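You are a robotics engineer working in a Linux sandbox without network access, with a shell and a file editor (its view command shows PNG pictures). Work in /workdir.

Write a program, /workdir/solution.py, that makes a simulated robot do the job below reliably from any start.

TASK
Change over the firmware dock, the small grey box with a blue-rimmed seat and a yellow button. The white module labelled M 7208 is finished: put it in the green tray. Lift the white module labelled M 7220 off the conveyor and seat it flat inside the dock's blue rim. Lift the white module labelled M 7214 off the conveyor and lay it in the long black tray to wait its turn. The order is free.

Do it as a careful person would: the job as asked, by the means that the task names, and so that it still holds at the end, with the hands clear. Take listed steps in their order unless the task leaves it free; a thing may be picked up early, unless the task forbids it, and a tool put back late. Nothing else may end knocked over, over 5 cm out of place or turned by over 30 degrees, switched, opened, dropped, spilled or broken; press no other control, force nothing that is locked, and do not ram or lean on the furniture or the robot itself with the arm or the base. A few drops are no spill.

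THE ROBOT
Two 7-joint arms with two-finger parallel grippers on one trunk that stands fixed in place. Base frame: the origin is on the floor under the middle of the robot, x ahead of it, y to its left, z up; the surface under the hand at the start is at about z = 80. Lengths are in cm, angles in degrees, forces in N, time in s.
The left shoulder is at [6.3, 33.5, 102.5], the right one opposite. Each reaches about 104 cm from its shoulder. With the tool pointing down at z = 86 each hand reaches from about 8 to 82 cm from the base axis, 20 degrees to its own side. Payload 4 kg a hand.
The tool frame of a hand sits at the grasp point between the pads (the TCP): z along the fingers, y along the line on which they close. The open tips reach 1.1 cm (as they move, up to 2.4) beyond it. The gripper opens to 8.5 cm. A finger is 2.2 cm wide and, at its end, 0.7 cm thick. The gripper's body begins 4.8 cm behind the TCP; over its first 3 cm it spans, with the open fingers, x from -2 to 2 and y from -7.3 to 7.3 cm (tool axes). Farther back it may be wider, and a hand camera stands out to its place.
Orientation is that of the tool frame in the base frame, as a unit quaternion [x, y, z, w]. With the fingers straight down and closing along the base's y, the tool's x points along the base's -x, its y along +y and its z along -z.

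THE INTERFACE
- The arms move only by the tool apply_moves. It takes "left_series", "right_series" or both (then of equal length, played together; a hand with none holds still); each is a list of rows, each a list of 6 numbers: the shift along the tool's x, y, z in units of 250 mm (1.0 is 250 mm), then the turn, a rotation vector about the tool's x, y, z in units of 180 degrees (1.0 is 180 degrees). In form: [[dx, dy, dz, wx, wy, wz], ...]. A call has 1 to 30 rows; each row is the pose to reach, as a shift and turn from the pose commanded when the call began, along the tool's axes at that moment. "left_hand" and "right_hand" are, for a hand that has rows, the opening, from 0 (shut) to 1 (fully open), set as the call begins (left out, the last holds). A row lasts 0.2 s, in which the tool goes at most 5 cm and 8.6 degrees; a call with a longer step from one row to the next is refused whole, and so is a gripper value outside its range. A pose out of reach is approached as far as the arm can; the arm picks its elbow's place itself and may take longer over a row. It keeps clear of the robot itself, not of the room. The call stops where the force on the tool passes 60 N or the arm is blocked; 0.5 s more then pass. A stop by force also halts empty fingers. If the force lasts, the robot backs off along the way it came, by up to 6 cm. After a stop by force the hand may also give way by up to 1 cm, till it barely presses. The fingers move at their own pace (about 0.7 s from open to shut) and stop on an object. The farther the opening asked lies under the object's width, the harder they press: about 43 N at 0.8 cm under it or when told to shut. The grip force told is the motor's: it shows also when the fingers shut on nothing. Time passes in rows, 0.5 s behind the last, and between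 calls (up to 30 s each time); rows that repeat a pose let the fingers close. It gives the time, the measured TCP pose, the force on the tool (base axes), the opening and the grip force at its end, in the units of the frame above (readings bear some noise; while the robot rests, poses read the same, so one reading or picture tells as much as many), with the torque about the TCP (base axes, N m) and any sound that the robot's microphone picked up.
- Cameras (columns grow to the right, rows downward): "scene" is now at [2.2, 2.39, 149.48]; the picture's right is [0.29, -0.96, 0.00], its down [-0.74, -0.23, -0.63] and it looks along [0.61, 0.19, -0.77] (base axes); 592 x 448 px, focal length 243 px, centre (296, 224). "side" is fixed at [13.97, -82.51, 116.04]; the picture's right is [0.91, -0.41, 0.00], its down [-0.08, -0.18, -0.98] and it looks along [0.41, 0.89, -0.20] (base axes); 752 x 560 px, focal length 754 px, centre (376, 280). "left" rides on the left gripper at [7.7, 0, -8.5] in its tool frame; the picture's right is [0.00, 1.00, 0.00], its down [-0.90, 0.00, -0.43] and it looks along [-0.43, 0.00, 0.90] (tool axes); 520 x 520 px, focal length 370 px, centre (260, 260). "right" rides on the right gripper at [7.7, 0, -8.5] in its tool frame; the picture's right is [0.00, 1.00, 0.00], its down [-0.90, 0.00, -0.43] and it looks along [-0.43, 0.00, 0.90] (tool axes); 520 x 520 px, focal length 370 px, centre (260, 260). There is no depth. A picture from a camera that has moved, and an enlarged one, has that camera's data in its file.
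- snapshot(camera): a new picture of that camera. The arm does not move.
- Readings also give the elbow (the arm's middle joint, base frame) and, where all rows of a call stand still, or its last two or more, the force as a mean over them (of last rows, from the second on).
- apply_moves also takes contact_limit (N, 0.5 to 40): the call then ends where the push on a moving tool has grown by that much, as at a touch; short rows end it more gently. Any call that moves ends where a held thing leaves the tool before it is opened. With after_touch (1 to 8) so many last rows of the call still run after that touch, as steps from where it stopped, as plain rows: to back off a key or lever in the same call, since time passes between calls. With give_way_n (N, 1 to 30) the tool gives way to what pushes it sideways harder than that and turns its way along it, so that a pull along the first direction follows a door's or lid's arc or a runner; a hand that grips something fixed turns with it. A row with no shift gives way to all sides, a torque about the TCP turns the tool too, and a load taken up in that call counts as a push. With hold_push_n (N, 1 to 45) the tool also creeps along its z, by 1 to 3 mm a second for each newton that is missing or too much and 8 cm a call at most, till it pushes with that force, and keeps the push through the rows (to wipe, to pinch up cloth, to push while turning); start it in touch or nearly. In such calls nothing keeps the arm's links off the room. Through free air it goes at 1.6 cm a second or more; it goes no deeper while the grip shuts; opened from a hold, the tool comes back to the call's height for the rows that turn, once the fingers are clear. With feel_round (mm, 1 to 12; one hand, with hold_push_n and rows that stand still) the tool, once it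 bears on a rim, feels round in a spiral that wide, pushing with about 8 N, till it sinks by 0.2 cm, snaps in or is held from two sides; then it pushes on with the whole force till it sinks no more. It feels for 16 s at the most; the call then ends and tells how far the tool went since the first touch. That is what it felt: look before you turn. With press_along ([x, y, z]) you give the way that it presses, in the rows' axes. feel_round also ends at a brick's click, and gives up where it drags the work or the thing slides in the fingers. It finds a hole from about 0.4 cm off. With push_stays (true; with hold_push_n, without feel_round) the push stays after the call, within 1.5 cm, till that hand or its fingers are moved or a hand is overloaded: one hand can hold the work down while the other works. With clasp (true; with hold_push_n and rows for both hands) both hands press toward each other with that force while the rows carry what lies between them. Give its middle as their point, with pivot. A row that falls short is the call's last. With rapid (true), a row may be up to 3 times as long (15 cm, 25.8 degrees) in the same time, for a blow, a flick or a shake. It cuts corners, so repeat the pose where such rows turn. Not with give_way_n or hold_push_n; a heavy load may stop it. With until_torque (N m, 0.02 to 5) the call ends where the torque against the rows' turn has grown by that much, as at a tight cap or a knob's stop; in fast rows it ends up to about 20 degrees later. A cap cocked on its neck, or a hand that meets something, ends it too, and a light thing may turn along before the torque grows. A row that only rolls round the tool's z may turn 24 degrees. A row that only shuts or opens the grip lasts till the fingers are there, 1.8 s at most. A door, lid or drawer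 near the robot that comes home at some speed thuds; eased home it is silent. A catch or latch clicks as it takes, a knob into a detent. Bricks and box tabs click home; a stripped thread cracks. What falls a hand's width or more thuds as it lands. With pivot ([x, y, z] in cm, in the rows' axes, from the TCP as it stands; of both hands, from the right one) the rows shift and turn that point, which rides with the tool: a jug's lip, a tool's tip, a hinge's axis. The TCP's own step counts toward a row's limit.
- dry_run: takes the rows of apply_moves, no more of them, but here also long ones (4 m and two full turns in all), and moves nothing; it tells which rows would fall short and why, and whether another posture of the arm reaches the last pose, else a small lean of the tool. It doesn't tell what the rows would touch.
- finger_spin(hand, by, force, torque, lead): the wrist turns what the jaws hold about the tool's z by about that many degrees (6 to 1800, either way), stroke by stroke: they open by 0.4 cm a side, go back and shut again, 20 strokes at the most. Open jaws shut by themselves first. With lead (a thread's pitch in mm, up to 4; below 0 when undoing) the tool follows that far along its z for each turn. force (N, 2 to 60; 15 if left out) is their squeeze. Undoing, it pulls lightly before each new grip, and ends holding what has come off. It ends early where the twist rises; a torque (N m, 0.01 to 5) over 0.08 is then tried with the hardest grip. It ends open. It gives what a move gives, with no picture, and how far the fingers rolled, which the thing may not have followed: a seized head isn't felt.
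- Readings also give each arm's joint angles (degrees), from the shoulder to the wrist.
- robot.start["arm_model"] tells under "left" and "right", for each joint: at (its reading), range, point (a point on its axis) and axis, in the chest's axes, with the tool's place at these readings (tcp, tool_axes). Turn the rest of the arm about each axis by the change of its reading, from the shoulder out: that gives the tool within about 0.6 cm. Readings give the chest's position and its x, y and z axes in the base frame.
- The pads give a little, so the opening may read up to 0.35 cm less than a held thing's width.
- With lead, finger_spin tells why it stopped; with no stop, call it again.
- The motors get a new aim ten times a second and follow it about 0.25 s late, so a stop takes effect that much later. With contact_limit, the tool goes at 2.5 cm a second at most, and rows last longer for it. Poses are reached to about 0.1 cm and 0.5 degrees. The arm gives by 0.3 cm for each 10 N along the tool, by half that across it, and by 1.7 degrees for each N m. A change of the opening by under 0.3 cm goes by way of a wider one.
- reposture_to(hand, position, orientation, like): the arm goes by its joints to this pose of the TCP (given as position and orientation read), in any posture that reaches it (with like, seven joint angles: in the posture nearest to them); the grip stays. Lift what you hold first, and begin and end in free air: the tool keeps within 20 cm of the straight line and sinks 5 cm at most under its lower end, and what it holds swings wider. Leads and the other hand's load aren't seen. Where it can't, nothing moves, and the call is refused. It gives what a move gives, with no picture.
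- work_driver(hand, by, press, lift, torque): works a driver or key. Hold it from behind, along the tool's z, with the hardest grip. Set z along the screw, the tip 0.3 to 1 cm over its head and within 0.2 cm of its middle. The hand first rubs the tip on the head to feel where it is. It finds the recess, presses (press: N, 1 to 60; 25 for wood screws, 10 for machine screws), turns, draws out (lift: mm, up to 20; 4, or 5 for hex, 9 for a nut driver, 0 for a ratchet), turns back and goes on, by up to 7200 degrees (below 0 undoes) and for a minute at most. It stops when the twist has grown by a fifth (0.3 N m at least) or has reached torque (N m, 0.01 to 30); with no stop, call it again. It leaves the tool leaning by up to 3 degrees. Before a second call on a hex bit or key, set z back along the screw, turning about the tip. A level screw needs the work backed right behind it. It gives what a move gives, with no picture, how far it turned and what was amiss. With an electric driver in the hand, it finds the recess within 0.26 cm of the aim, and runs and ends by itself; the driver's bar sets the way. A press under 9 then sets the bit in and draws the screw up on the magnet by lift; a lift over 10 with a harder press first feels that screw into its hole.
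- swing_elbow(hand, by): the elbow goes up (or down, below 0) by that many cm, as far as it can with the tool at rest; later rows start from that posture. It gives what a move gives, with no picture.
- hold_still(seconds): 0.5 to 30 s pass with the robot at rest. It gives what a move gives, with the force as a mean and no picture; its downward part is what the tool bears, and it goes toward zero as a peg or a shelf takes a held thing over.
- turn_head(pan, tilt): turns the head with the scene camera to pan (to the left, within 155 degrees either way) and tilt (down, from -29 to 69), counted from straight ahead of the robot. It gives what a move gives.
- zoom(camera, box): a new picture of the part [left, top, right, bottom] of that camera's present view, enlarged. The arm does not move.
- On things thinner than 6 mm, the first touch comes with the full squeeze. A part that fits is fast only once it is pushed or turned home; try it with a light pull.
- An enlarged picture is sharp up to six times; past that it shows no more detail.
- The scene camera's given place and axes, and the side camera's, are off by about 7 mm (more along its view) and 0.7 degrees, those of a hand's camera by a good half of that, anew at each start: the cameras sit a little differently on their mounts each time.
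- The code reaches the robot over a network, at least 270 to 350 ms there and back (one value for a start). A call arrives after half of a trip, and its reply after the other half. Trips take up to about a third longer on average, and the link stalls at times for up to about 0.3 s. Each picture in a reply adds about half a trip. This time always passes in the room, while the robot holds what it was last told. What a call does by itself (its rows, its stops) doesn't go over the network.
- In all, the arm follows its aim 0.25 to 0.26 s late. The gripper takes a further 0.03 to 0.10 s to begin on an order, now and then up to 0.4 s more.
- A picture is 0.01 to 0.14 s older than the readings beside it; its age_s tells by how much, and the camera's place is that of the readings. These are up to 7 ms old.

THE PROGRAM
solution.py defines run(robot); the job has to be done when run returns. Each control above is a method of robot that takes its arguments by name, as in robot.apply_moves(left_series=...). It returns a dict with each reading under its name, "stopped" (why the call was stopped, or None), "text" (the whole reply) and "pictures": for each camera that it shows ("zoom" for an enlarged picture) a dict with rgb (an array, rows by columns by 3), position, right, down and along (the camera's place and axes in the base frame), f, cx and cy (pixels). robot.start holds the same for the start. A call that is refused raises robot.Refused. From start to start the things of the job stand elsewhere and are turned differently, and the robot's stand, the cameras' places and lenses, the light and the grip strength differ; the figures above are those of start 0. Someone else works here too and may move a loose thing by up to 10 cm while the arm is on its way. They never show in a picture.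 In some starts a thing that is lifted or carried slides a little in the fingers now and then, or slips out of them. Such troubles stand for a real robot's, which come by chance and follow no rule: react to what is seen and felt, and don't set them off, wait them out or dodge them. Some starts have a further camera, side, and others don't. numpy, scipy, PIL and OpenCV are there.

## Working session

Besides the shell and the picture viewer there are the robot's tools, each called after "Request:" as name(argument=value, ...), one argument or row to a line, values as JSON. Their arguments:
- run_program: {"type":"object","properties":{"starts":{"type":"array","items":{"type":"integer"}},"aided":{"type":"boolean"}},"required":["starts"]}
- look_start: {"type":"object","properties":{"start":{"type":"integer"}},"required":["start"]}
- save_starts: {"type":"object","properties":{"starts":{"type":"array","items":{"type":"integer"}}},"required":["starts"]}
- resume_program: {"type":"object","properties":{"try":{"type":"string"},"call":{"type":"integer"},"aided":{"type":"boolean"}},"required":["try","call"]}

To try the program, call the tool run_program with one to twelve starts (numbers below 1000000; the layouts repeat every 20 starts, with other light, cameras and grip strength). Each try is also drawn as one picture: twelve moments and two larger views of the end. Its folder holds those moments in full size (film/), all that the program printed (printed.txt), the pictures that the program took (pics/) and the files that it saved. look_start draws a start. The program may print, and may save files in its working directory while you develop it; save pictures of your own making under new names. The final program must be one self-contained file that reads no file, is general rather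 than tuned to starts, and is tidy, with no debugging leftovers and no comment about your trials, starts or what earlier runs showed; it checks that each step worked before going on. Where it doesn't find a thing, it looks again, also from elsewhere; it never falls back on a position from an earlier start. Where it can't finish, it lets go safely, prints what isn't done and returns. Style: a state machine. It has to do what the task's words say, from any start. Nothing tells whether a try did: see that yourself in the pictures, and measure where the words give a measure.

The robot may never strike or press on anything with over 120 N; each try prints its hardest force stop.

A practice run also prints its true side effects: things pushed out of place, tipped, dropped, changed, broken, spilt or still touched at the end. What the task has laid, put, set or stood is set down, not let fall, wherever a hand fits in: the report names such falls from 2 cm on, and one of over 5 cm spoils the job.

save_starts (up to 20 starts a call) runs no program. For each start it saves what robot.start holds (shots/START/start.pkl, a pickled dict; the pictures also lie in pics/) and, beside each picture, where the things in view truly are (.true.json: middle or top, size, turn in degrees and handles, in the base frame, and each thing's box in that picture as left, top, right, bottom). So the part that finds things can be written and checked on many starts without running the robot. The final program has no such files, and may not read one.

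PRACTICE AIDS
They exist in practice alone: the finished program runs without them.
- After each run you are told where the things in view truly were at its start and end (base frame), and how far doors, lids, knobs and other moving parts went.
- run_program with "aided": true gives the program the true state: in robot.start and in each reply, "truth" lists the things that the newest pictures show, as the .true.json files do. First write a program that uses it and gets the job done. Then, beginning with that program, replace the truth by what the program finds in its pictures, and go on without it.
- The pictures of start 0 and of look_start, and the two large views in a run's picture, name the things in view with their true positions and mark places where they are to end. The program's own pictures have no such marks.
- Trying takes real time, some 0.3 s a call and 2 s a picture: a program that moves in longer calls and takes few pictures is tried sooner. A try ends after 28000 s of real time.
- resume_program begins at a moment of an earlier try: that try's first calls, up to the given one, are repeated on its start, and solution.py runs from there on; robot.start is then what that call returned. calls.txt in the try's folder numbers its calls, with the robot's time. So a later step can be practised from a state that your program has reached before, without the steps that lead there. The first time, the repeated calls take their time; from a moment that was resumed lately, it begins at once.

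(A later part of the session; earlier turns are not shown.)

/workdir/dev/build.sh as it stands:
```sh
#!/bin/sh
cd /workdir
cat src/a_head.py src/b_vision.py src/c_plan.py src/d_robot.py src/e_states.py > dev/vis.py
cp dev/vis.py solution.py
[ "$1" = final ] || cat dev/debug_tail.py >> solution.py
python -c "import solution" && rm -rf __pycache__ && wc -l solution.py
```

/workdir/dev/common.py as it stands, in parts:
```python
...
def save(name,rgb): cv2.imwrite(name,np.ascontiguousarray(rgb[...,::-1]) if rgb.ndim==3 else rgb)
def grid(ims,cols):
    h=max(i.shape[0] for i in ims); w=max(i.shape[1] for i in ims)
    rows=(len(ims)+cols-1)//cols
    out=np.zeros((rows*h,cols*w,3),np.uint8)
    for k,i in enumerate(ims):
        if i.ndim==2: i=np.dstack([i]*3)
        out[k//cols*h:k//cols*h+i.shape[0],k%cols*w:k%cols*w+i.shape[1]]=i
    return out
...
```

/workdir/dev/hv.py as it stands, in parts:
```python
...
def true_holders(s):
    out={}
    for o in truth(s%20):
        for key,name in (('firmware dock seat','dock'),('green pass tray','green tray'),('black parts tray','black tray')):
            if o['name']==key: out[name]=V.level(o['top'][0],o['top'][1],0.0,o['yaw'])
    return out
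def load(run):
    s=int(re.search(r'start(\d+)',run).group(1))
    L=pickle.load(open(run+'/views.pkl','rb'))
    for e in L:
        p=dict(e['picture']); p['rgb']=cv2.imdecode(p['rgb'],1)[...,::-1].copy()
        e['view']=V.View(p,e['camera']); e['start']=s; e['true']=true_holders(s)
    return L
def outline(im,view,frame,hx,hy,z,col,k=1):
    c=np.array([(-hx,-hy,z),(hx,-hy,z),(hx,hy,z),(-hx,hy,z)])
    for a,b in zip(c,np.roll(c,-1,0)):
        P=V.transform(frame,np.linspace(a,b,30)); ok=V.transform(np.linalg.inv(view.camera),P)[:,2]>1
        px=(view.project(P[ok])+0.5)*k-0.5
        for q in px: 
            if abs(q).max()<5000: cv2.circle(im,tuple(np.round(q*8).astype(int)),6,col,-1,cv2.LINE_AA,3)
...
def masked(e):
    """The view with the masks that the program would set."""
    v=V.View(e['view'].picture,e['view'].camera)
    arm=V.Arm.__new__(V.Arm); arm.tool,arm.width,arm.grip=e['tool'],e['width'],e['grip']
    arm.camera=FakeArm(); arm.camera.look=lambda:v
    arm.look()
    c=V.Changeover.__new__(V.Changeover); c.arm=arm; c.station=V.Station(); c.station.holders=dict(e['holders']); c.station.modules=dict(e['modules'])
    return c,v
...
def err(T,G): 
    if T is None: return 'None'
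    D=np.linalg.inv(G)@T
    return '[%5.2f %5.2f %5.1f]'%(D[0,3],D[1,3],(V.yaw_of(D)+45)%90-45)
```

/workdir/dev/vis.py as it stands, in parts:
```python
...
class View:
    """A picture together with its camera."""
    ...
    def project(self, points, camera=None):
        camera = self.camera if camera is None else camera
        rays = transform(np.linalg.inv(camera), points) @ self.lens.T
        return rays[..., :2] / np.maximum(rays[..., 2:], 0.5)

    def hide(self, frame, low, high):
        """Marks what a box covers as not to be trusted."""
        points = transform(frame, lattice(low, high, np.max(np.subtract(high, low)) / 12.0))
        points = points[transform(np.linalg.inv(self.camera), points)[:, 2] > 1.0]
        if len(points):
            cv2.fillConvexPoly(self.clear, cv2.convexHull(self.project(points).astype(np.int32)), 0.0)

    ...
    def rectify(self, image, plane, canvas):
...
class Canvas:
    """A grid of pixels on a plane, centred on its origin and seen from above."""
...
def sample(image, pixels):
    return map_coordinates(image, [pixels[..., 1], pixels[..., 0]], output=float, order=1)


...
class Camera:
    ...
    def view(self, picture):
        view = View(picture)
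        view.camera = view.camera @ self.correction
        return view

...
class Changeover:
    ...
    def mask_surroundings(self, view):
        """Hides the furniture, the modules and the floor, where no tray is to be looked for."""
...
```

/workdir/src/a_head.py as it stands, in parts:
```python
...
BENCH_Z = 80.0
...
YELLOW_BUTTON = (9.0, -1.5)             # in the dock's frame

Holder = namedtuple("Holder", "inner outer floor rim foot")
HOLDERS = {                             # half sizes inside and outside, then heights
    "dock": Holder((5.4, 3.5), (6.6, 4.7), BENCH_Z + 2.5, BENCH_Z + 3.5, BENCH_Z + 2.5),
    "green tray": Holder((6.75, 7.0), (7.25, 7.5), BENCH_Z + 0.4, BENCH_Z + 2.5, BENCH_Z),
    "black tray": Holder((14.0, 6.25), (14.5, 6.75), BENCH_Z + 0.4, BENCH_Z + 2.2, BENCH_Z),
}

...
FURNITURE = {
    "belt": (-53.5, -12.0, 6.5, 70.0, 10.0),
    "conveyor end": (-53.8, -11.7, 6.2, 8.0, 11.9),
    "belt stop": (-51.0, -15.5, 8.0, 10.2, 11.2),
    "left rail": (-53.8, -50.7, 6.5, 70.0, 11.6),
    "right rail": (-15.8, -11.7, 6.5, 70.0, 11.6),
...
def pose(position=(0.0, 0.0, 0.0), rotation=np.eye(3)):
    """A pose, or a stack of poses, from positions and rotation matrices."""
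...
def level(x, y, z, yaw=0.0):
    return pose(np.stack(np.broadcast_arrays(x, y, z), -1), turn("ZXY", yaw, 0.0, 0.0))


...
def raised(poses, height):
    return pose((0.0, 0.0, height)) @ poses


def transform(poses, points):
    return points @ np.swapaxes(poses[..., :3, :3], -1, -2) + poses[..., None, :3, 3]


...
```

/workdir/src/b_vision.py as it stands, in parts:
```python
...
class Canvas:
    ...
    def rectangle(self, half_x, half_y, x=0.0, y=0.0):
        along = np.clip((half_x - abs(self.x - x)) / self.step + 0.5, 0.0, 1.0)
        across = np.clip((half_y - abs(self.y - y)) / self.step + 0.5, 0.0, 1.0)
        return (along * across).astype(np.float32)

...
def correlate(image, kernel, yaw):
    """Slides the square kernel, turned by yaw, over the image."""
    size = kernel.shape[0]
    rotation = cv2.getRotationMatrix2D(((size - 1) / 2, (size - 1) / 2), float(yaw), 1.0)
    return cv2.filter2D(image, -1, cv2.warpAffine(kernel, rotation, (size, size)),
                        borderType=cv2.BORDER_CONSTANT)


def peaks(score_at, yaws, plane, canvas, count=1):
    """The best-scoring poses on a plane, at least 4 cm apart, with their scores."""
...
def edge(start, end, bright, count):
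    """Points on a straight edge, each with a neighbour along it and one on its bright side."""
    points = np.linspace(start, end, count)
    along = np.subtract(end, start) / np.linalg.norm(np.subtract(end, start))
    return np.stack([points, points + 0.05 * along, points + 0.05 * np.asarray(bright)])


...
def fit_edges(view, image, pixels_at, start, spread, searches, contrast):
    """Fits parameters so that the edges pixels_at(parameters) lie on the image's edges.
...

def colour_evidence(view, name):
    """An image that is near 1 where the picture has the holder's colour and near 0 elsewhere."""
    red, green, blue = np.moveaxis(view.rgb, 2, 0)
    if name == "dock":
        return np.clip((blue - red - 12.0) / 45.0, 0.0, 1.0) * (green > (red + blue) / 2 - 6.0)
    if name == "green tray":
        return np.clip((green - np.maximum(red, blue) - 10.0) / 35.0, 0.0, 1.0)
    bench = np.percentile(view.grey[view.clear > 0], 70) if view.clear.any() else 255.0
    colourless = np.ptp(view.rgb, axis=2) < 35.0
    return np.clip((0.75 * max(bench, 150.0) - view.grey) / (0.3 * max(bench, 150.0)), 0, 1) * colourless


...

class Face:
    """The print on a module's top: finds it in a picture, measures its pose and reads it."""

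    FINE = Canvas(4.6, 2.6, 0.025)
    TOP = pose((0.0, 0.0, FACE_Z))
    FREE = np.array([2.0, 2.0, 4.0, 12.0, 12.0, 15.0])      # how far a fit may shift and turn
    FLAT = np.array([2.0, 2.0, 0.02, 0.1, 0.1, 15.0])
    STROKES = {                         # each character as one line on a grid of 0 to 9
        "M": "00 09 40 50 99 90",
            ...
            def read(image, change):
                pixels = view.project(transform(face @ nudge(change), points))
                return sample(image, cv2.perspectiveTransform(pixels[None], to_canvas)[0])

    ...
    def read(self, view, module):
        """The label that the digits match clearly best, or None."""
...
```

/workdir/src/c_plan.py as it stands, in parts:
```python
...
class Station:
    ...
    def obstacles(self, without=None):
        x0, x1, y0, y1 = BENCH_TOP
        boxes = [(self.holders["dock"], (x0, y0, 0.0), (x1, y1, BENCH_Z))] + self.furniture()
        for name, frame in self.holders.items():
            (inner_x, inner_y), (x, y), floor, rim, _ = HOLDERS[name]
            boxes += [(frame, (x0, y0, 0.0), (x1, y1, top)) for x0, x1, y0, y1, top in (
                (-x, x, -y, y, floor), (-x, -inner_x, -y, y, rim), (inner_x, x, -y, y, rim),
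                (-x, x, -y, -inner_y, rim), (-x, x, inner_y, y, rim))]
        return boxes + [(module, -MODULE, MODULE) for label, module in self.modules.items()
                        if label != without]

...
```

View /workdir/view/a.png

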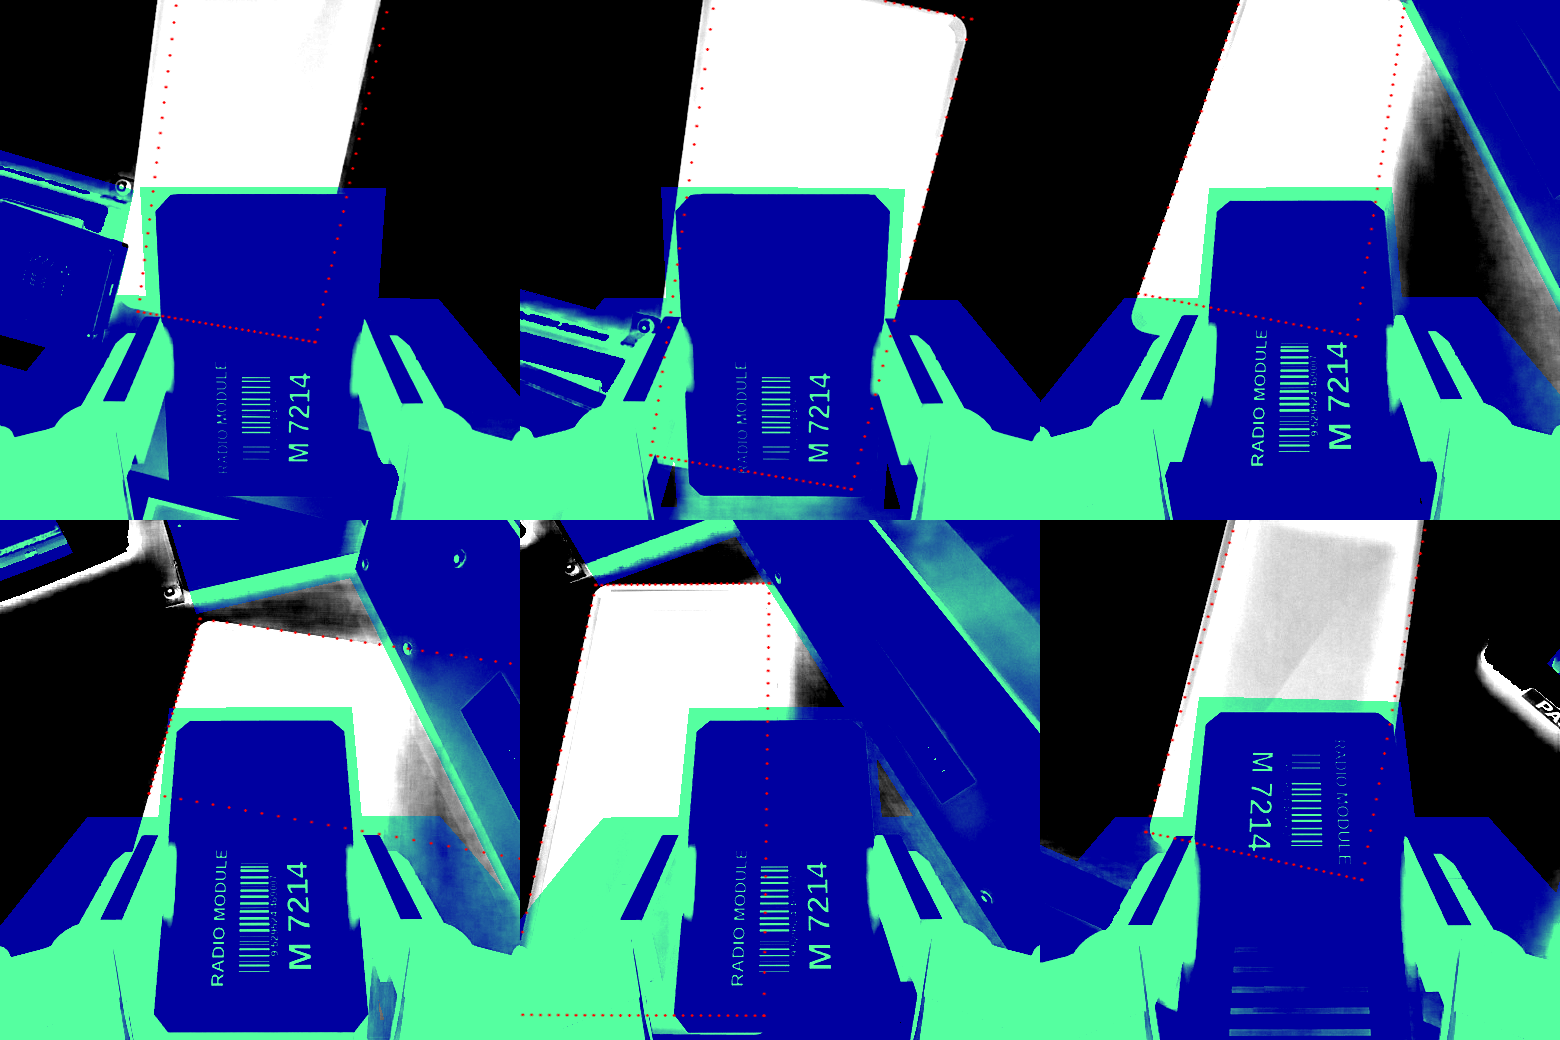

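```bash
cd /workdir; cat > dev/t_sil.py <<'E'
import sys; sys.path.insert(0,'/workdir/dev')
from hv import *
import itertools
rows={'black tray':[], 'green tray':[], 'dock':[]}
for run in sys.argv[1:]:
    L=load(run); cnt={}
    for e in L:
        name=e['name']; cnt[name]=cnt.get(name,0)+1
        if cnt[name]>4: continue
        c,v=masked(e)
        if e['grip'] is not None: v.hide(e['tool']@e['grip'],-V.MODULE-.2,V.MODULE+.2)
        h=V.HOLDERS[name]; T=e['true'][name]
        r,g,b=np.moveaxis(v.rgb,2,0)
        img={'black tray':-np.log(v.grey+10),'green tray':(g-(r+b)/2)/(v.grey+20),'dock':(b-r)/(v.grey+20)}[name]
        img=cv2.GaussianBlur(img,(0,0),.7)
        eye=(np.linalg.inv(T)@v.camera)[:3,3]; s=''
        for axis,side in itertools.product((0,1),(-1,1)):
            out,along=side*np.eye(3)[axis],np.eye(3)[1-axis]
            offs=np.arange(-2,1.5,.02); t=np.linspace(-1,1,40)*(h.outer[1-axis]-1.5)
            P=out*(h.outer[axis]+offs[:,None,None])+along*t[None,:,None]+(0,0,h.rim)
            px=v.project(V.transform(T,P)); ok=(V.sample(cv2.erode(v.clear,np.ones((5,5)),borderValue=0),px)>.99)[70:-35].all(0)
            if ok.sum()<6: continue
            prof=np.median(V.sample(img,px)[:,ok],1); d=-(prof[6:]-prof[:-6]); d[:70]=0;d[-35:]=0; i=np.argmax(d)
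            slope=(eye@out-h.outer[axis])/(eye[2]-h.rim)
            rows[name].append((slope,offs[i+3],d[i],axis,side,run[-2:],e['n'],ok.sum()))
for n,R in rows.items():
    print(n,'slope offset contrast')
    print(' | '.join('%.2f %.2f c%.2f %s%s'%(r[0],r[1],r[2],'xy'[r[3]],r[5]) for r in sorted(R)))
E
python dev/t_sil.py runs/005_*
```

```text
black tray slope offset contrast
-1.46 0.34 c0.34 x29 | -1.13 0.36 c0.39 x29 | -1.12 0.30 c0.44 x29 | -1.10 0.26 c0.34 x34 | -1.05 0.66 c0.34 x22 | -0.93 0.30 c0.33 x34 | -0.86 -0.54 c0.28 x40 | -0.85 0.52 c0.29 x22 | -0.76 0.56 c0.32 x22 | -0.65 0.42 c0.62 y22 | -0.49 0.44 c0.51 y22 | -0.39 -0.26 c0.49 y34 | -0.39 -0.48 c0.45 y34 | -0.37 0.36 c0.45 y29 | -0.37 -0.26 c0.57 y34 | -0.37 -0.12 c0.38 x40 | -0.36 -0.36 c0.45 y40 | -0.35 0.44 c0.50 y22 | -0.35 0.26 c0.46 y29 | -0.34 0.50 c0.31 y40 | -0.34 -0.42 c0.40 y40 | -0.34 -0.36 c0.60 y29 | -0.33 -0.50 c0.38 y34 | -0.32 0.28 c0.49 y29 | -0.32 0.40 c0.43 y40 | -0.32 -0.34 c0.61 y29 | -0.31 -0.28 c0.53 y34 | -0.29 0.32 c0.44 y40 | -0.28 -0.46 c0.22 y22 | -0.28 -0.46 c0.21 y22 | -0.26 0.28 c0.42 y40 | -0.23 0.26 c0.48 y29 | -0.20 -0.46 c0.33 y34 | -0.19 -0.42 c0.35 y40 | -0.12 -0.54 c0.14 y22 | 0.02 0.12 c0.17 y40 | 0.04 -0.44 c0.25 y22
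green tray slope offset contrast
-0.61 0.36 c0.26 x22 | -0.58 0.18 c0.25 x40 | -0.53 0.18 c0.19 y34 | -0.51 0.34 c0.23 x29 | -0.39 0.34 c0.24 y22 | -0.38 -0.46 c0.24 y22 | -0.38 0.30 c0.27 x34 | -0.37 0.30 c0.27 x29 | -0.36 0.28 c0.25 x34 | -0.36 -0.30 c0.21 y29 | -0.35 0.36 c0.25 y40 | -0.35 0.22 c0.24 y29 | -0.35 0.34 c0.27 y40 | -0.34 0.30 c0.22 y40 | -0.34 0.38 c0.26 x22 | -0.34 0.40 c0.25 x40 | -0.34 0.26 c0.26 y40 | -0.34 0.34 c0.26 x22 | -0.33 0.24 c0.27 x40 | -0.33 0.26 c0.27 x40 | -0.33 0.22 c0.23 y29 | -0.32 0.30 c0.26 x22 | -0.30 0.34 c0.25 y22 | -0.30 0.36 c0.23 y22 | -0.30 0.32 c0.23 y22 | -0.30 0.32 c0.24 y22 | -0.29 0.36 c0.18 x34 | -0.29 0.38 c0.25 x34 | -0.28 0.40 c0.21 y29 | -0.27 0.20 c0.22 y29 | -0.26 0.30 c0.25 y40 | -0.23 0.34 c0.19 x34 | -0.17 0.34 c0.24 x29 | -0.15 0.28 c0.25 x29 | -0.14 0.40 c0.28 y34 | -0.14 0.40 c0.29 y34
dock slope offset contrast
-1.24 0.64 c0.10 x40 | -1.22 0.56 c0.09 x40 | -0.69 -0.06 c0.14 x22 | -0.67 -0.02 c0.14 x29 | -0.46 0.18 c0.15 x29 | -0.43 0.10 c0.16 x34 | -0.42 0.08 c0.17 x34 | -0.39 0.22 c0.16 x34 | -0.34 0.22 c0.19 x40 | -0.31 0.10 c0.17 x22 | -0.29 0.12 c0.11 y29 | -0.26 0.08 c0.16 x22 | -0.25 -0.02 c0.12 y40 | -0.25 0.04 c0.15 x40 | -0.24 0.04 c0.13 y34 | -0.24 0.04 c0.15 y22 | -0.24 0.02 c0.14 y22 | -0.24 -0.02 c0.11 y40 | -0.24 0.02 c0.12 y29 | -0.23 -0.02 c0.13 y40 | -0.23 0.12 c0.13 y22 | -0.23 0.22 c0.11 y40 | -0.22 0.06 c0.09 y22 | -0.22 0.02 c0.11 y29 | -0.22 0.02 c0.15 y29 | -0.22 0.24 c0.11 y40 | -0.22 0.08 c0.12 y22 | -0.21 0.06 c0.09 y34 | -0.20 0.14 c0.09 y29 | -0.19 0.10 c0.10 y34 | -0.18 0.10 c0.13 y29 | -0.18 0.16 c0.14 y22 | -0.18 0.14 c0.16 y34 | -0.17 0.08 c0.12 y22 | -0.17 0.04 c0.17 y22 | -0.17 0.16 c0.13 y40 | -0.16 0.12 c0.10 y29 | -0.16 0.10 c0.16 y34 | -0.15 0.16 c0.16 y34 | -0.15 0.18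 c0.17 x29 | -0.14 0.16 c0.14 x34 | -0.13 0.16 c0.14 x34 | -0.12 0.06 c0.15 y29 | -0.12 0.08 c0.13 x29 | -0.11 0.16 c0.16 x34 | 0.04 0.18 c0.20 x29 | 0.05 0.16 c0.21 x29 | 0.06 0.18 c0.22 x22 | 0.06 0.14 c0.23 x22
```

```bash
cd /workdir; cat >> dev/hv.py <<'E'
def pics(run):
    out=[]
    for f in sorted(glob.glob(run+'/pics/*.json')):
        if f.endswith('true.json'): continue
        j=json.load(open(f)); out.append((f,j))
    return out
def boxes(im,view,frame,B,cols=None):
    import itertools
    for k,(x0,x1,y0,y1,h) in enumerate(B):
        col=[(255,0,0),(0,255,0),(255,255,0),(0,255,255),(255,0,255),(255,128,0)][k%6]
        f=frame@V.pose(((x0+x1)/2,(y0+y1)/2,0))
        outline(im,view,f,(x1-x0)/2,(y1-y0)/2,80+h,col)
E
python - <<'E'
import sys; sys.path.insert(0,'/workdir/dev')
from hv import *
P=pics('/workdir/runs/005_start34'); print(P[5])
for run in ('005_start40','005_start22','005_start29','005_start34','004_start20'):
    print(run,[(f[-14:-5].strip('s/'),np.round(j['position']).astype(int).tolist()) for f,j in pics('/workdir/runs/'+run) if j['position'][2]<125 and j['position'][0]>58 and j['position'][1]>-18][:14])
E
```

```text
('/workdir/runs/005_start34/pics/007_zoom.json', {'position': [3.11, 0.01, 150.3], 'right': [0.0015, -1.0, 0.0], 'down': [-0.7077, -0.0011, -0.7065], 'along': [0.7065, 0.0011, -0.7077], 'f': 1986.6, 'cx': -451.9, 'cy': -86.7, 'age_s': 0.035})
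005_start40 [('000_side', [60, 108, 116]), ('052_left', [83, -1, 112]), ('058_left', [87, -3, 105]), ('062_left', [82, -2, 112]), ('248_left', [80, 19, 114]), ('252_left', [80, 17, 104]), ('256_left', [78, 18, 114])]
005_start22 [('056_left', [88, 22, 113]), ('061_left', [92, 18, 104]), ('065_left', [89, 21, 111]), ('117_right', [75, -2, 113]), ('121_right', [75, 2, 105]), ('125_right', [74, -2, 113])]
005_start29 [('047_right', [83, -9, 113]), ('054_right', [86, -6, 105]), ('057_right', [84, -10, 112]), ('107_right', [77, 9, 112]), ('111_right', [79, 13, 104]), ('114_right', [76, 10, 112])]
005_start34 [('049_right', [74, -9, 114]), ('057_right', [71, -8, 104]), ('060_right', [68, -7, 114]), ('106_left', [74, 5, 113]), ('112_left', [75, 1, 104]), ('115_left', [74, 5, 113])]
004_start20 []
```

```bash
cd /workdir; cat >> dev/hv.py <<'E'
def picview(run,name):
    j=json.load(open(f'{run}/pics/{name}.json')); j['rgb']=cv2.imread(f'{run}/pics/{name}.png')[...,::-1].copy()
    v=V.View(j); side=name.split('_')[1]
    if side in('left','right'):
        try: v.camera=v.camera@pickle.load(open(f'{run}/mount_{int(side=="right")}.pkl','rb'))[0]
        except Exception: pass
    return v
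E
python - <<'E'
import sys; sys.path.insert(0,'/workdir/dev')
from hv import *
ims=[]
for run,n in (('005_start34','049_right'),('005_start34','060_right'),('005_start34','106_left'),('005_start22','117_right'),('005_start40','248_left'),('005_start29','047_right')):
    s=int(run[-2:]); v=picview('/workdir/runs/'+run,n); im=v.rgb.astype(np.uint8)
    boxes(im,v,true_holders(s)['dock'],[V.FURNITURE[k] for k in ('conveyor end','belt stop','left rail','right rail','sensor','reflector')])
    ims.append(im)
save('view/a.png',grid(ims,3))
E
```

```text
(no output)
```

View /workdir/view/a.png

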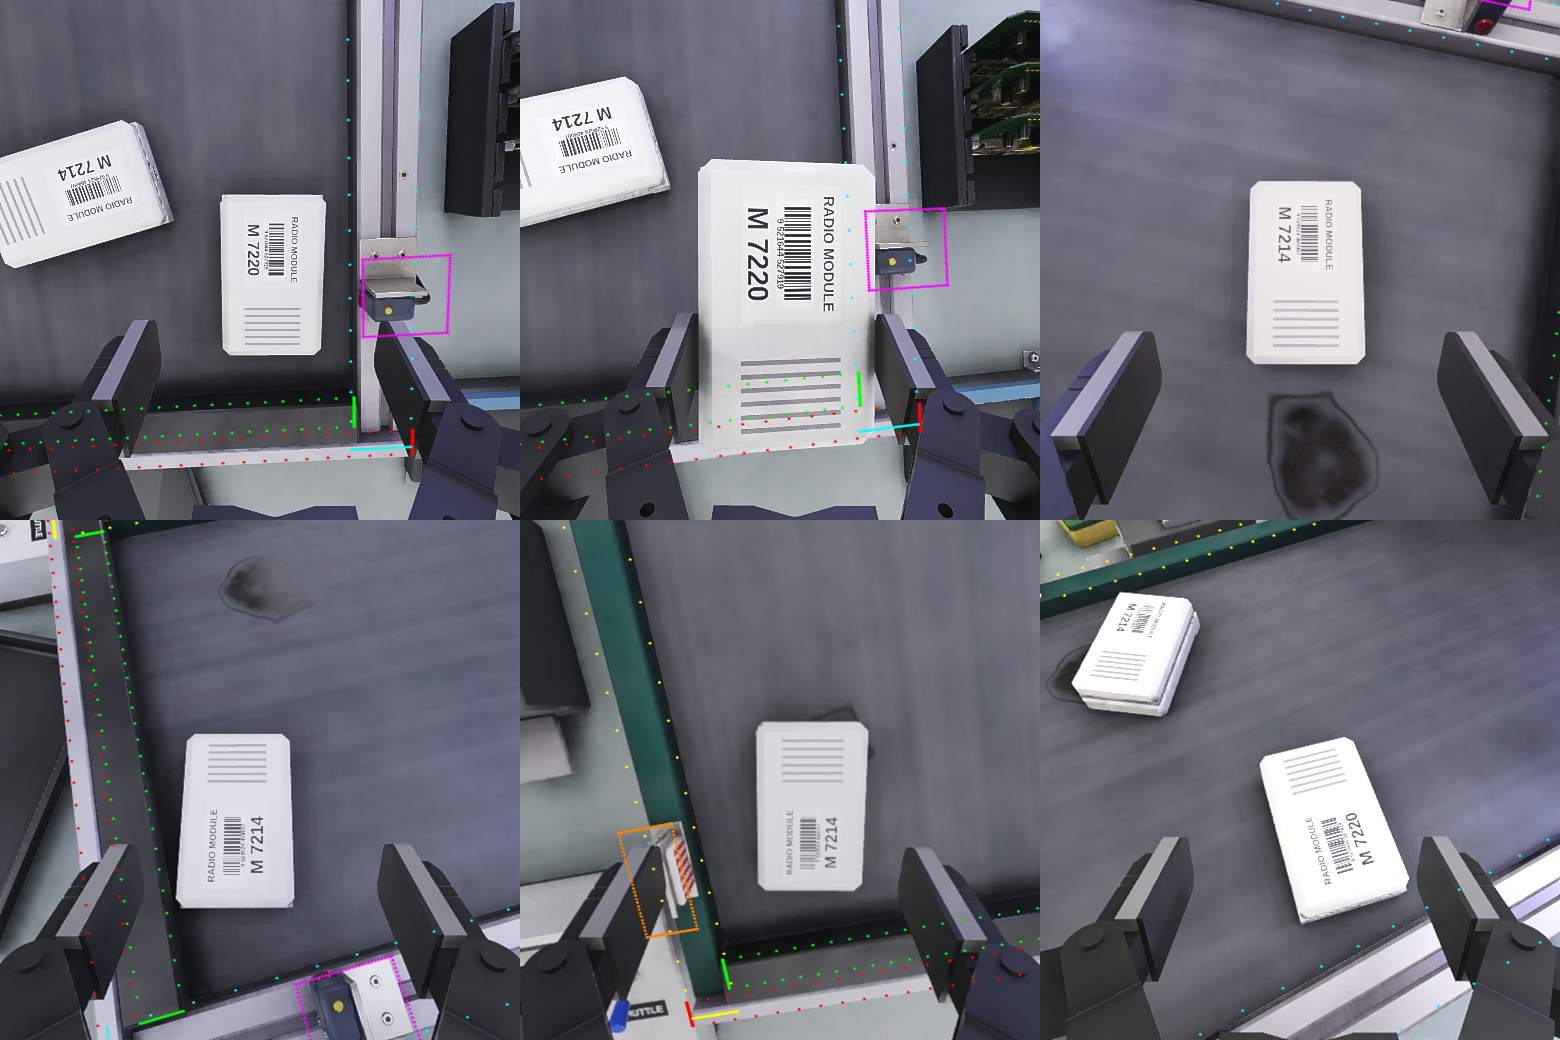

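```bash
cd /workdir; python - <<'E'
import sys; sys.path.insert(0,'/workdir/dev')
from hv import *
ims=[]
for run in ('005_start34','005_start22','005_start40','005_start29'):
  s=int(run[-2:]); D=true_holders(s)['dock']
  for f,j in pics('/workdir/runs/'+run):
    n=f.split('/')[-1][:-5]
    if n[:3]=='000' or n[4:] not in('left','right'): continue
    v=picview('/workdir/runs/'+run,n); eye=(np.linalg.inv(D)@v.camera)[:3,3]
    best=None
    for x in np.arange(-48,-18,3.):
        P=V.transform(D,np.array([(x,4,92.5),(x,13,92.5)])); px=v.project(P); z=V.transform(np.linalg.inv(v.camera),P)[:,2]
        if (z>3).all() and (px>5).all() and (px[:,0]<515).all() and (px[:,1]<330).all() and (abs(px[:,0]-260)>110).all()|(px[:,1]<190).all():
            d=z.mean()
            if best is None or d<best[0]: best=(d,x)
    if best is None or best[0]>33: continue
    key=(s,tuple(np.round(eye/4)))
    if key in [k for k,_,_ in ims]: continue
    im=v.rectify(v.rgb,D@V.pose((best[1],8.5,92.5)),V.Canvas(1.8,4.5,.02)).astype(np.uint8)
    for y in range(4,14): r=int((13-y)/.02); im[r:r+1,:30]=(255,0,0); cv2.putText(im,str(y),(30,r+4),0,.4,(255,0,0),1)
    sl=(eye[1]-7)/(eye[2]-92.5); cv2.putText(im,'%.2f %d/%s'%(sl,s,n[:3]),(60,15),0,.45,(255,0,255),1)
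    ims.append((key,sl,im))
ims.sort(key=lambda t:t[1]); print(len(ims))
save('view/a.png',grid([i for _,_,i in ims][:16],8))
E
```

```text
2
```

View /workdir/view/a.png

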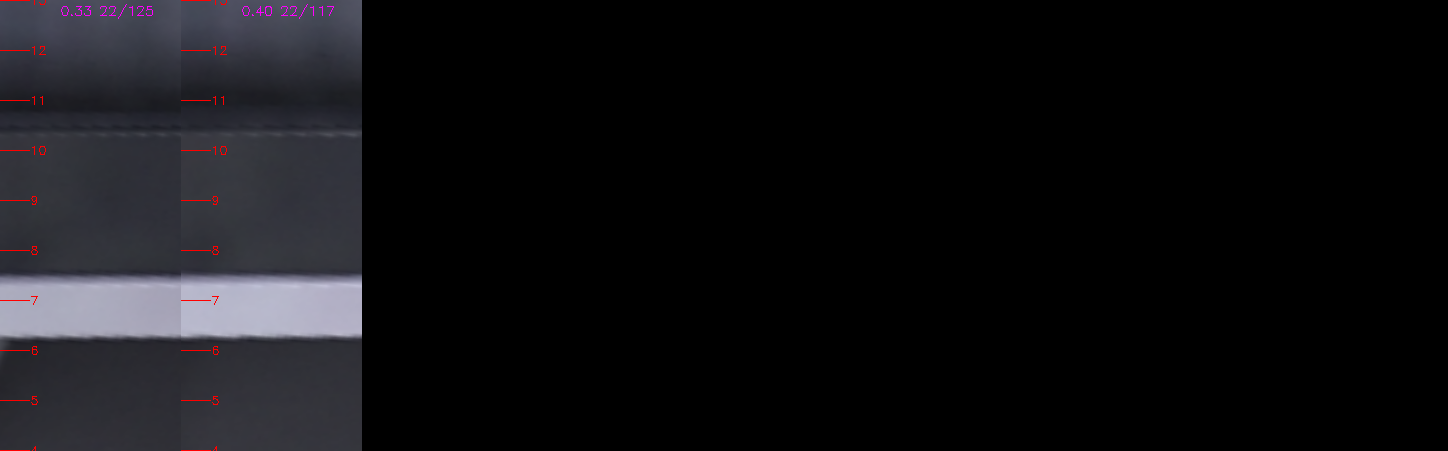

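```bash
cd /workdir; cp -r src /tmp/src_v1; python - <<'E'
import re
p='src/a_head.py'; s=open(p).read()
s=s.replace('''Holder = namedtuple("Holder", "inner outer floor rim foot")
HOLDERS = {                             # half sizes inside and outside, then heights
    "dock": Holder((5.4, 3.5), (6.6, 4.7), BENCH_Z + 2.5, BENCH_Z + 3.5, BENCH_Z + 2.5),
    "green tray": Holder((6.75, 7.0), (7.25, 7.5), BENCH_Z + 0.4, BENCH_Z + 2.5, BENCH_Z),
    "black tray": Holder((14.0, 6.25), (14.5, 6.75), BENCH_Z + 0.4, BENCH_Z + 2.2, BENCH_Z),
}''','''Holder = namedtuple("Holder", "inner outer lip floor rim foot")
HOLDERS = {                             # half sizes inside and outside, the rim's overhang, heights
    "dock": Holder((5.4, 3.5), (6.7, 4.8), 0.0, BENCH_Z + 2.5, BENCH_Z + 3.5, BENCH_Z + 2.5),
    "green tray": Holder((6.75, 7.0), (7.58, 7.83), 0.4, BENCH_Z + 0.4, BENCH_Z + 2.5, BENCH_Z),
    "black tray": Holder((14.0, 6.25), (14.83, 7.08), 0.4, BENCH_Z + 0.4, BENCH_Z + 2.2, BENCH_Z),
}''')
s=s.replace('"belt stop": (-51.0, -15.5, 8.0, 10.2, 11.2)','"belt stop": (-51.0, -15.5, 7.4, 10.5, 12.5)')
open(p,'w').write(s)
p='src/b_vision.py'; s=open(p).read()
a=s.index('def colour_evidence'); b=s.index('class Face:')
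new='''def tint(view, name):
    """An image that is near 0 on the bench and above 0.5 where it has the holder's colour."""
    bright = view.grey >= np.percentile(view.grey[view.clear > 0], 55) if view.clear.any() else True
    bench = np.median(view.rgb[bright & (view.clear == view.clear.max())], axis=0)
    red, green, blue = np.moveaxis(view.rgb / bench * min(bench.mean() / 150.0, 1.0), 2, 0)
    grey = (red + green + blue) / 3.0
    if name == "dock":
        return 2.0 * (blue - red) / (grey + 0.15) * (green > (red + blue) / 2 - 0.04)
    if name == "green tray":
        return 1.5 * (green - np.maximum(red, blue)) / (grey + 0.15)
    return (1.0 - grey) * (np.ptp(view.rgb, axis=2) < 40.0)


def dock_guesses(view, image, plane, half_size):
    """Rough poses of a blue rim with a yellow button beside it."""
    holder = HOLDERS["dock"]
    canvas, patch = Canvas(*half_size, 0.4), Canvas(12.0, 12.0, 0.4)
    plane = raised(plane, holder.rim - plane[2, 3])
    blue = view.rectify(np.clip((image - 0.15) / 0.35, 0.0, 1.0), plane, canvas)
    yellow = np.clip((view.rgb[..., :2].min(axis=2) - view.rgb[..., 2] - 30.0) / 60.0, 0.0, 1.0)
    yellow = cv2.dilate(view.rectify(yellow, plane, canvas), np.ones((3, 3)))
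    ring = patch.rectangle(*holder.outer) - patch.rectangle(*holder.inner)
    others = patch.rectangle(*np.add(holder.outer, 2.5)) - patch.rectangle(*np.add(holder.outer, 1.0))
    others += patch.rectangle(3.5, 1.6)
    button = patch.rectangle(0.8, 0.8, *YELLOW_BUTTON)
    rim = ring / ring.sum() - others / others.sum()

    def score_at(yaw):
        return correlate(blue, rim, yaw) * (0.3 + 0.7 * correlate(yellow, button / button.sum(), yaw))

    return [raised(found, -holder.rim)
            for found, score in peaks(score_at, np.arange(0, 360, 6), plane, canvas) if score > 0.2]


def tray_guesses(view, image, holder, plane, half_size):
    """Rough poses of a tray of known size, of which a part may be hidden or lie in shadow."""
    canvas, patch = Canvas(*half_size, 0.4), Canvas(19.0, 19.0, 0.4)
    height = (holder.rim + holder.foot) / 2
    plane = raised(plane, height - plane[2, 3])
    inside = patch.rectangle(*holder.outer)
    border = patch.rectangle(*np.add(holder.outer, 2.0)) - inside
    remoteness = 0.04 * np.hypot(canvas.x / half_size[0], canvas.y / half_size[1])
    guesses = []
    for threshold in (0.35, 0.58):
        evidence = view.rectify(np.clip((image - threshold) / 0.1, -1.0, 1.0) * view.clear, plane, canvas)
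        tray, bench = np.maximum(evidence, 0.0), np.maximum(-evidence, 0.0)

        def score_at(yaw):
            match = correlate(tray, inside - 0.7 * border, yaw) - correlate(bench, inside, yaw)
            return match / inside.sum() - remoteness - 1e-4 * abs(yaw)

        guesses += [raised(found, -height) for found, score in
                    peaks(score_at, np.arange(-90, 90, 3), plane, canvas, 2) if score > 0.12]
    return guesses


# A holder's pose, the length of outline found on its ends and on its sides, and the length missed.
Sighting = namedtuple("Sighting", "pose ends sides missed")


def fit_outline(view, image, holder, guess, play):
    """Refines a holder's pose, known to about `play` cm, on its outline."""
    eye = (np.linalg.inv(guess) @ view.camera)[:3, 3]
    edges, axes = [], []
    for axis, side in itertools.product((0, 1), (-1.0, 1.0)):
        out, along, up = side * np.eye(3)[axis], np.eye(3)[1 - axis], np.eye(3)[2]
        middle = max(out * holder.outer[axis] + up * holder.rim,
                     out * (holder.outer[axis] - holder.lip) + up * holder.foot,
                     key=lambda point: (point - eye) @ out / (eye - point)[2])
        half = holder.outer[1 - axis] - 1.2
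        edges.append(edge(middle - half * along, middle + half * along, -out, int(4 * half)))
        axes += [axis] * int(4 * half)
    edges = np.concatenate(edges, axis=1)

    def moved(x):
        return guess @ level(x[0], x[1], 0.0, x[2])

    search = play * view.lens[0, 0] / np.linalg.norm(eye - (0.0, 0.0, holder.rim))
    change, in_sight, found = fit_edges(
        view, image, lambda x: view.project(transform(moved(x), edges)), np.zeros(3),
        np.array([play, play, 5.0 * play]), np.geomspace(max(search, 3.0), 3.0, 4), 0.06)
    return Sighting(moved(change), *(0.5 * np.bincount(axes, found)), 0.5 * np.sum(in_sight & ~found))


def find_holder(view, name, around, half_size, known):
    """The holder's best sighting near a pose, or None. Where it was known to be is preferred."""
    holder, image = HOLDERS[name], tint(view, name)
    guesses = (dock_guesses(view, image, around, half_size) if name == "dock"
               else tray_guesses(view, image, holder, around, half_size))
    trials = [(fit_outline(view, image, holder, guess, 1.2), 0.0) for guess in guesses]
    if known is not None:
        trials.append((fit_outline(view, image, holder, known, 1.5), 4.0))
    scores = [sighting.ends + sighting.sides - sighting.missed + bonus for sighting, bonus in trials]
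    return trials[np.argmax(scores)][0] if max(scores, default=0.0) > 10.0 else None


'''
s=s[:a]+new+s[b:]
open(p,'w').write(s)
p='src/c_plan.py'; s=open(p).read()
s=s.replace("(inner_x, inner_y), (x, y), floor, rim, _ = HOLDERS[name]","(inner_x, inner_y), (x, y), _, floor, rim, _ = HOLDERS[name]")
open(p,'w').write(s)
E
dev/build.sh
cat > dev/t_holder.py <<'E'
import sys,time; sys.path.insert(0,'/workdir/dev')
from hv import *
from multiprocessing import Pool
def one(run):
    out=[]; cnt={}
    for e in load(run):
        name=e['name']; cnt[name]=cnt.get(name,0)+1
        if cnt[name]>6: continue
        c,v=masked(e)
        if e['grip'] is not None: v.hide(e['tool']@e['grip'],-V.MODULE-.2,V.MODULE+.2)
        if name!='dock': c.mask_surroundings(v)
        k=e['holders'][name]; t=time.process_time()
        r=V.find_holder(v,name,k,(28.,28.),k)
        out.append(f"{run[-7:]} {e['n']:3d} {name:10s} prior {err(k,e['true'][name])} -> "+('None' if r is None else f"{err(r.pose,e['true'][name])} {r.ends} {r.sides} miss {r.missed}")+f" {time.process_time()-t:.1f}s")
    return out
if __name__=='__main__':
    for o in Pool(4).map(one,sys.argv[1:]): print('\n'.join(o))
E
nproc; python dev/t_holder.py runs/005_*
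```

```text
2
start22  11 dock       prior [ 0.39  0.76   0.3] -> [-0.01 -0.03  -0.1] 14.0 22.0 miss 0.0 0.9s
start22  27 green tray prior [-1.39  0.71   0.6] -> [-0.04 -0.01  -0.2] 13.0 20.0 miss 0.0 1.5s
start22  30 green tray prior [-0.42 -0.39  -0.2] -> [-0.03 -0.03  -0.2] 13.0 15.0 miss 0.0 1.3s
start22  37 green tray prior [-0.42 -0.39  -0.2] -> [-0.04 -0.03  -0.1] 25.0 16.0 miss 0.0 2.0s
start22  77 dock       prior [-0.00 -0.06  -0.1] -> [ 0.10 -0.04  -0.0] 7.0 17.0 miss 0.0 0.5s
start22  80 dock       prior [ 0.14 -0.04   0.1] -> [-0.00 -0.01  -0.1] 7.0 4.0 miss 0.0 0.6s
start22  87 dock       prior [ 0.14 -0.04   0.1] -> [ 0.04  0.00  -0.1] 14.0 21.5 miss 0.5 0.7s
start22 103 black tray prior [-0.46  0.38   1.3] -> [ 0.42 -0.09   0.3] 1.5 27.5 miss 14.0 1.5s
start22 106 black tray prior [-2.03 -0.43   0.3] -> [-0.19 -0.07   0.2] 11.5 14.0 miss 6.0 1.6s
start22 110 black tray prior [-8.30  7.31   0.2] -> [-0.32 -0.08   0.3] 10.5 22.0 miss 8.0 1.1s
start22 113 black tray prior [-0.66 -0.40   0.4] -> [-8.00  7.63   0.1] 8.0 11.5 miss 0.0 1.1s
start22 117 black tray prior [-8.35  7.29   0.1] -> [-0.30 -0.09   0.3] 10.5 22.0 miss 7.5 1.1s
start22 120 black tray prior [-0.65 -0.42   0.4] -> [-8.00  7.64   0.2] 8.5 11.5 miss 0.0 1.4s
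start29  10 dock       prior [-0.74 -1.60  -0.9] -> [ 0.04  0.04   0.4] 14.0 22.0 miss 0.0 0.7s
start29  22 green tray prior [ 2.10  0.11  -0.5] -> [-0.02 -0.10   0.2] 13.0 15.5 miss 0.0 1.4s
start29  25 green tray prior [ 0.36 -0.45   0.2] -> [-0.01 -0.09   0.4] 13.0 16.0 miss 0.0 1.2s
start29  32 green tray prior [ 0.34  0.28   0.3] -> [-0.04 -0.10   0.1] 25.5 17.0 miss 0.0 1.4s
start29  71 dock       prior [ 0.02  0.06   0.3] -> [ 0.09  0.01   0.2] 7.0 16.0 miss 0.0 0.5s
start29  74 dock       prior [ 0.12  0.01   0.1] -> [ 0.05  0.05   0.1] 7.0 4.0 miss 0.0 0.7s
start29  81 dock       prior [ 0.06  0.04   0.1] -> [ 0.04  0.02   0.4] 14.0 22.0 miss 0.0 0.7s
start29  96 black tray prior [ 1.70  1.09  -0.3] -> [ 0.08 -0.05   0.0] 11.0 35.0 miss 0.5 1.5s
start29  99 black tray prior [ 0.37 -0.38   0.1] -> [-0.02 -0.04   0.1] 11.5 25.5 miss 0.5 1.4s
start29 106 black tray prior [ 0.29 -0.36   0.2] -> [ 0.00 -0.07   0.1] 11.5 26.5 miss 0.5 1.6s
start34  10 dock       prior [ 0.17  1.05  -0.3] -> [-0.03  0.01  -0.2] 14.0 22.0 miss 0.0 0.7s
start34  22 green tray prior [ 1.30 -0.60   0.7] -> [ 0.23 -0.31   0.1] 13.0 12.5 miss 10.0 1.6s
start34  25 green tray prior [-0.13  0.70   0.4] -> [ 0.23  0.31   0.2] 13.0 9.0 miss 8.5 1.5s
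start34  32 green tray prior [-0.13  0.68   0.2] -> [-0.03  0.10   0.1] 19.0 24.5 miss 0.0 1.6s
start34  68 dock       prior [-0.05 -0.02  -0.2] -> [-0.13 -0.03  -0.1] 7.0 18.0 miss 0.0 0.6s
start34  71 dock       prior [-0.16 -0.04  -0.1] -> [-0.07 -0.06  -0.0] 7.0 3.0 miss 0.0 0.5s
start34  78 dock       prior [-0.16 -0.04  -0.1] -> [-0.05 -0.03  -0.1] 14.0 22.0 miss 0.0 0.6s
start34  96 black tray prior [ 0.35  0.06   0.5] -> [ 0.35 -0.09   0.2] 0.0 34.5 miss 0.0 1.2s
start34 100 black tray prior [-0.03 -0.04  -2.0] -> [ 0.06 -0.08   0.1] 11.5 27.5 miss 0.0 1.6s
start34 107 black tray prior [-0.23 -0.39  -0.0] -> [ 0.03 -0.07   0.1] 11.5 21.5 miss 0.0 1.7s
start40  10 dock       prior [-0.72  0.45  -0.7] -> [ 0.10  0.08   0.2] 14.0 22.0 miss 0.0 0.7s
start40  22 green tray prior [ 1.95 -0.59   0.7] -> [-0.13 -0.06   0.7] 13.0 15.5 miss 0.0 2.2s
start40  25 green tray prior [ 0.25  0.30   0.6] -> [-0.08 -0.07   0.7] 13.0 16.0 miss 0.0 1.3s
start40  32 green tray prior [ 0.28  0.29   0.7] -> [-0.07 -0.05   0.7] 24.5 15.5 miss 0.5 1.4s
start40  52 dock       prior [ 0.14  0.03  -0.1] -> [ 0.54  0.13   0.0] 7.0 20.0 miss 0.0 0.7s
start40  55 dock       prior [ 0.43  0.12  -0.2] -> None 0.6s
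start40  64 dock       prior [ 0.43  0.12  -0.2] -> [ 0.44  0.12   0.3] 7.0 20.0 miss 0.0 0.6s
start40  67 dock       prior [ 0.38  0.07   0.1] -> None 0.6s
start40  75 dock       prior [ 0.38  0.07   0.1] -> [ 0.45  0.16   0.4] 7.0 20.0 miss 0.0 0.6s
start40 225 black tray prior [-0.36 -0.92   0.4] -> [-0.35  0.08  -0.4] 0.0 23.0 miss 0.5 1.5s
start40 228 black tray prior [-0.36 -0.92   0.4] -> [ 0.26  0.20  -0.4] 13.5 32.5 miss 0.0 1.3s
start40 231 black tray prior [ 0.58  0.50  -0.4] -> [ 0.07  0.07  -0.6] 3.0 23.5 miss 0.0 1.5s
start40 238 black tray prior [ 0.37 -0.25  -0.5] -> [ 0.92  0.07  -0.6] 11.0 42.5 miss 0.5 1.4sTraceback (most recent call last):
  File "<string>", line 1, in <module>
    import solution
  File "/workdir/solution.py", line 1498, in <module>
    _fh=fit_holder
        ^^^^^^^^^^
NameError: name 'fit_holder' is not defined. Did you mean: 'find_holder'?
```

```bash
cd /workdir; python - <<'E'
import sys; sys.path.insert(0,'/workdir/dev')
from hv import *
ims=[]
for run,n in (('005_start40',238),('005_start22',106)):
    e=[e for e in load('/workdir/runs/'+run) if e['n']==n][0]; name=e['name']
    c,v=masked(e)
    if e['grip'] is not None: v.hide(e['tool']@e['grip'],-V.MODULE-.2,V.MODULE+.2)
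    c.mask_surroundings(v); k=e['holders'][name]
    r=V.find_holder(v,name,k,(28.,28.),k); h=V.HOLDERS[name]
    t=V.tint(v,name); im=cv2.resize(np.dstack([np.clip(255*(1-t),0,255)]*3).astype(np.uint8),None,fx=1.5,fy=1.5,interpolation=cv2.INTER_CUBIC)
    outline(im,v,r.pose,*h.outer,h.rim,(255,0,0),1.5); outline(im,v,e['true'][name],*h.outer,h.rim,(0,255,0),1.5); ims.append(im[:520])
    if n==106: print(t[150,360:410]); 
    else: print(t[0:60,350])
save('view/a.png',grid(ims,2))
E
```

```text
[0.6  0.63 0.63 0.63 0.64 0.64 0.67 0.73 0.8  0.83 0.84 0.83 0.85 0.86 0.86 0.88 0.89 0.88 0.89 0.89 0.89 0.89 0.88 0.85 0.82 0.79 0.77 0.76 0.75 0.76 0.77 0.78 0.77 0.77 0.77 0.76 0.74 0.74 0.73
 0.72 0.7  0.69 0.69 0.69 0.68 0.68 0.67 0.68 0.68 0.68 0.68 0.68 0.68 0.68 0.68 0.67 0.68 0.69 0.69 0.68]
[0.77 0.77 0.77 0.77 0.79 0.79 0.79 0.8  0.78 0.79 0.79 0.76 0.72 0.68 0.64 0.61 0.65 0.8  0.87 0.89 0.87 0.87 0.86 0.84 0.81 0.79 0.78 0.78 0.78 0.78 0.78 0.79 0.8  0.82 0.81 0.69 0.68 0.7  0.71
 0.7  0.67 0.68 0.66 0.68 0.71 0.64 0.39 0.36 0.39 0.39]
```

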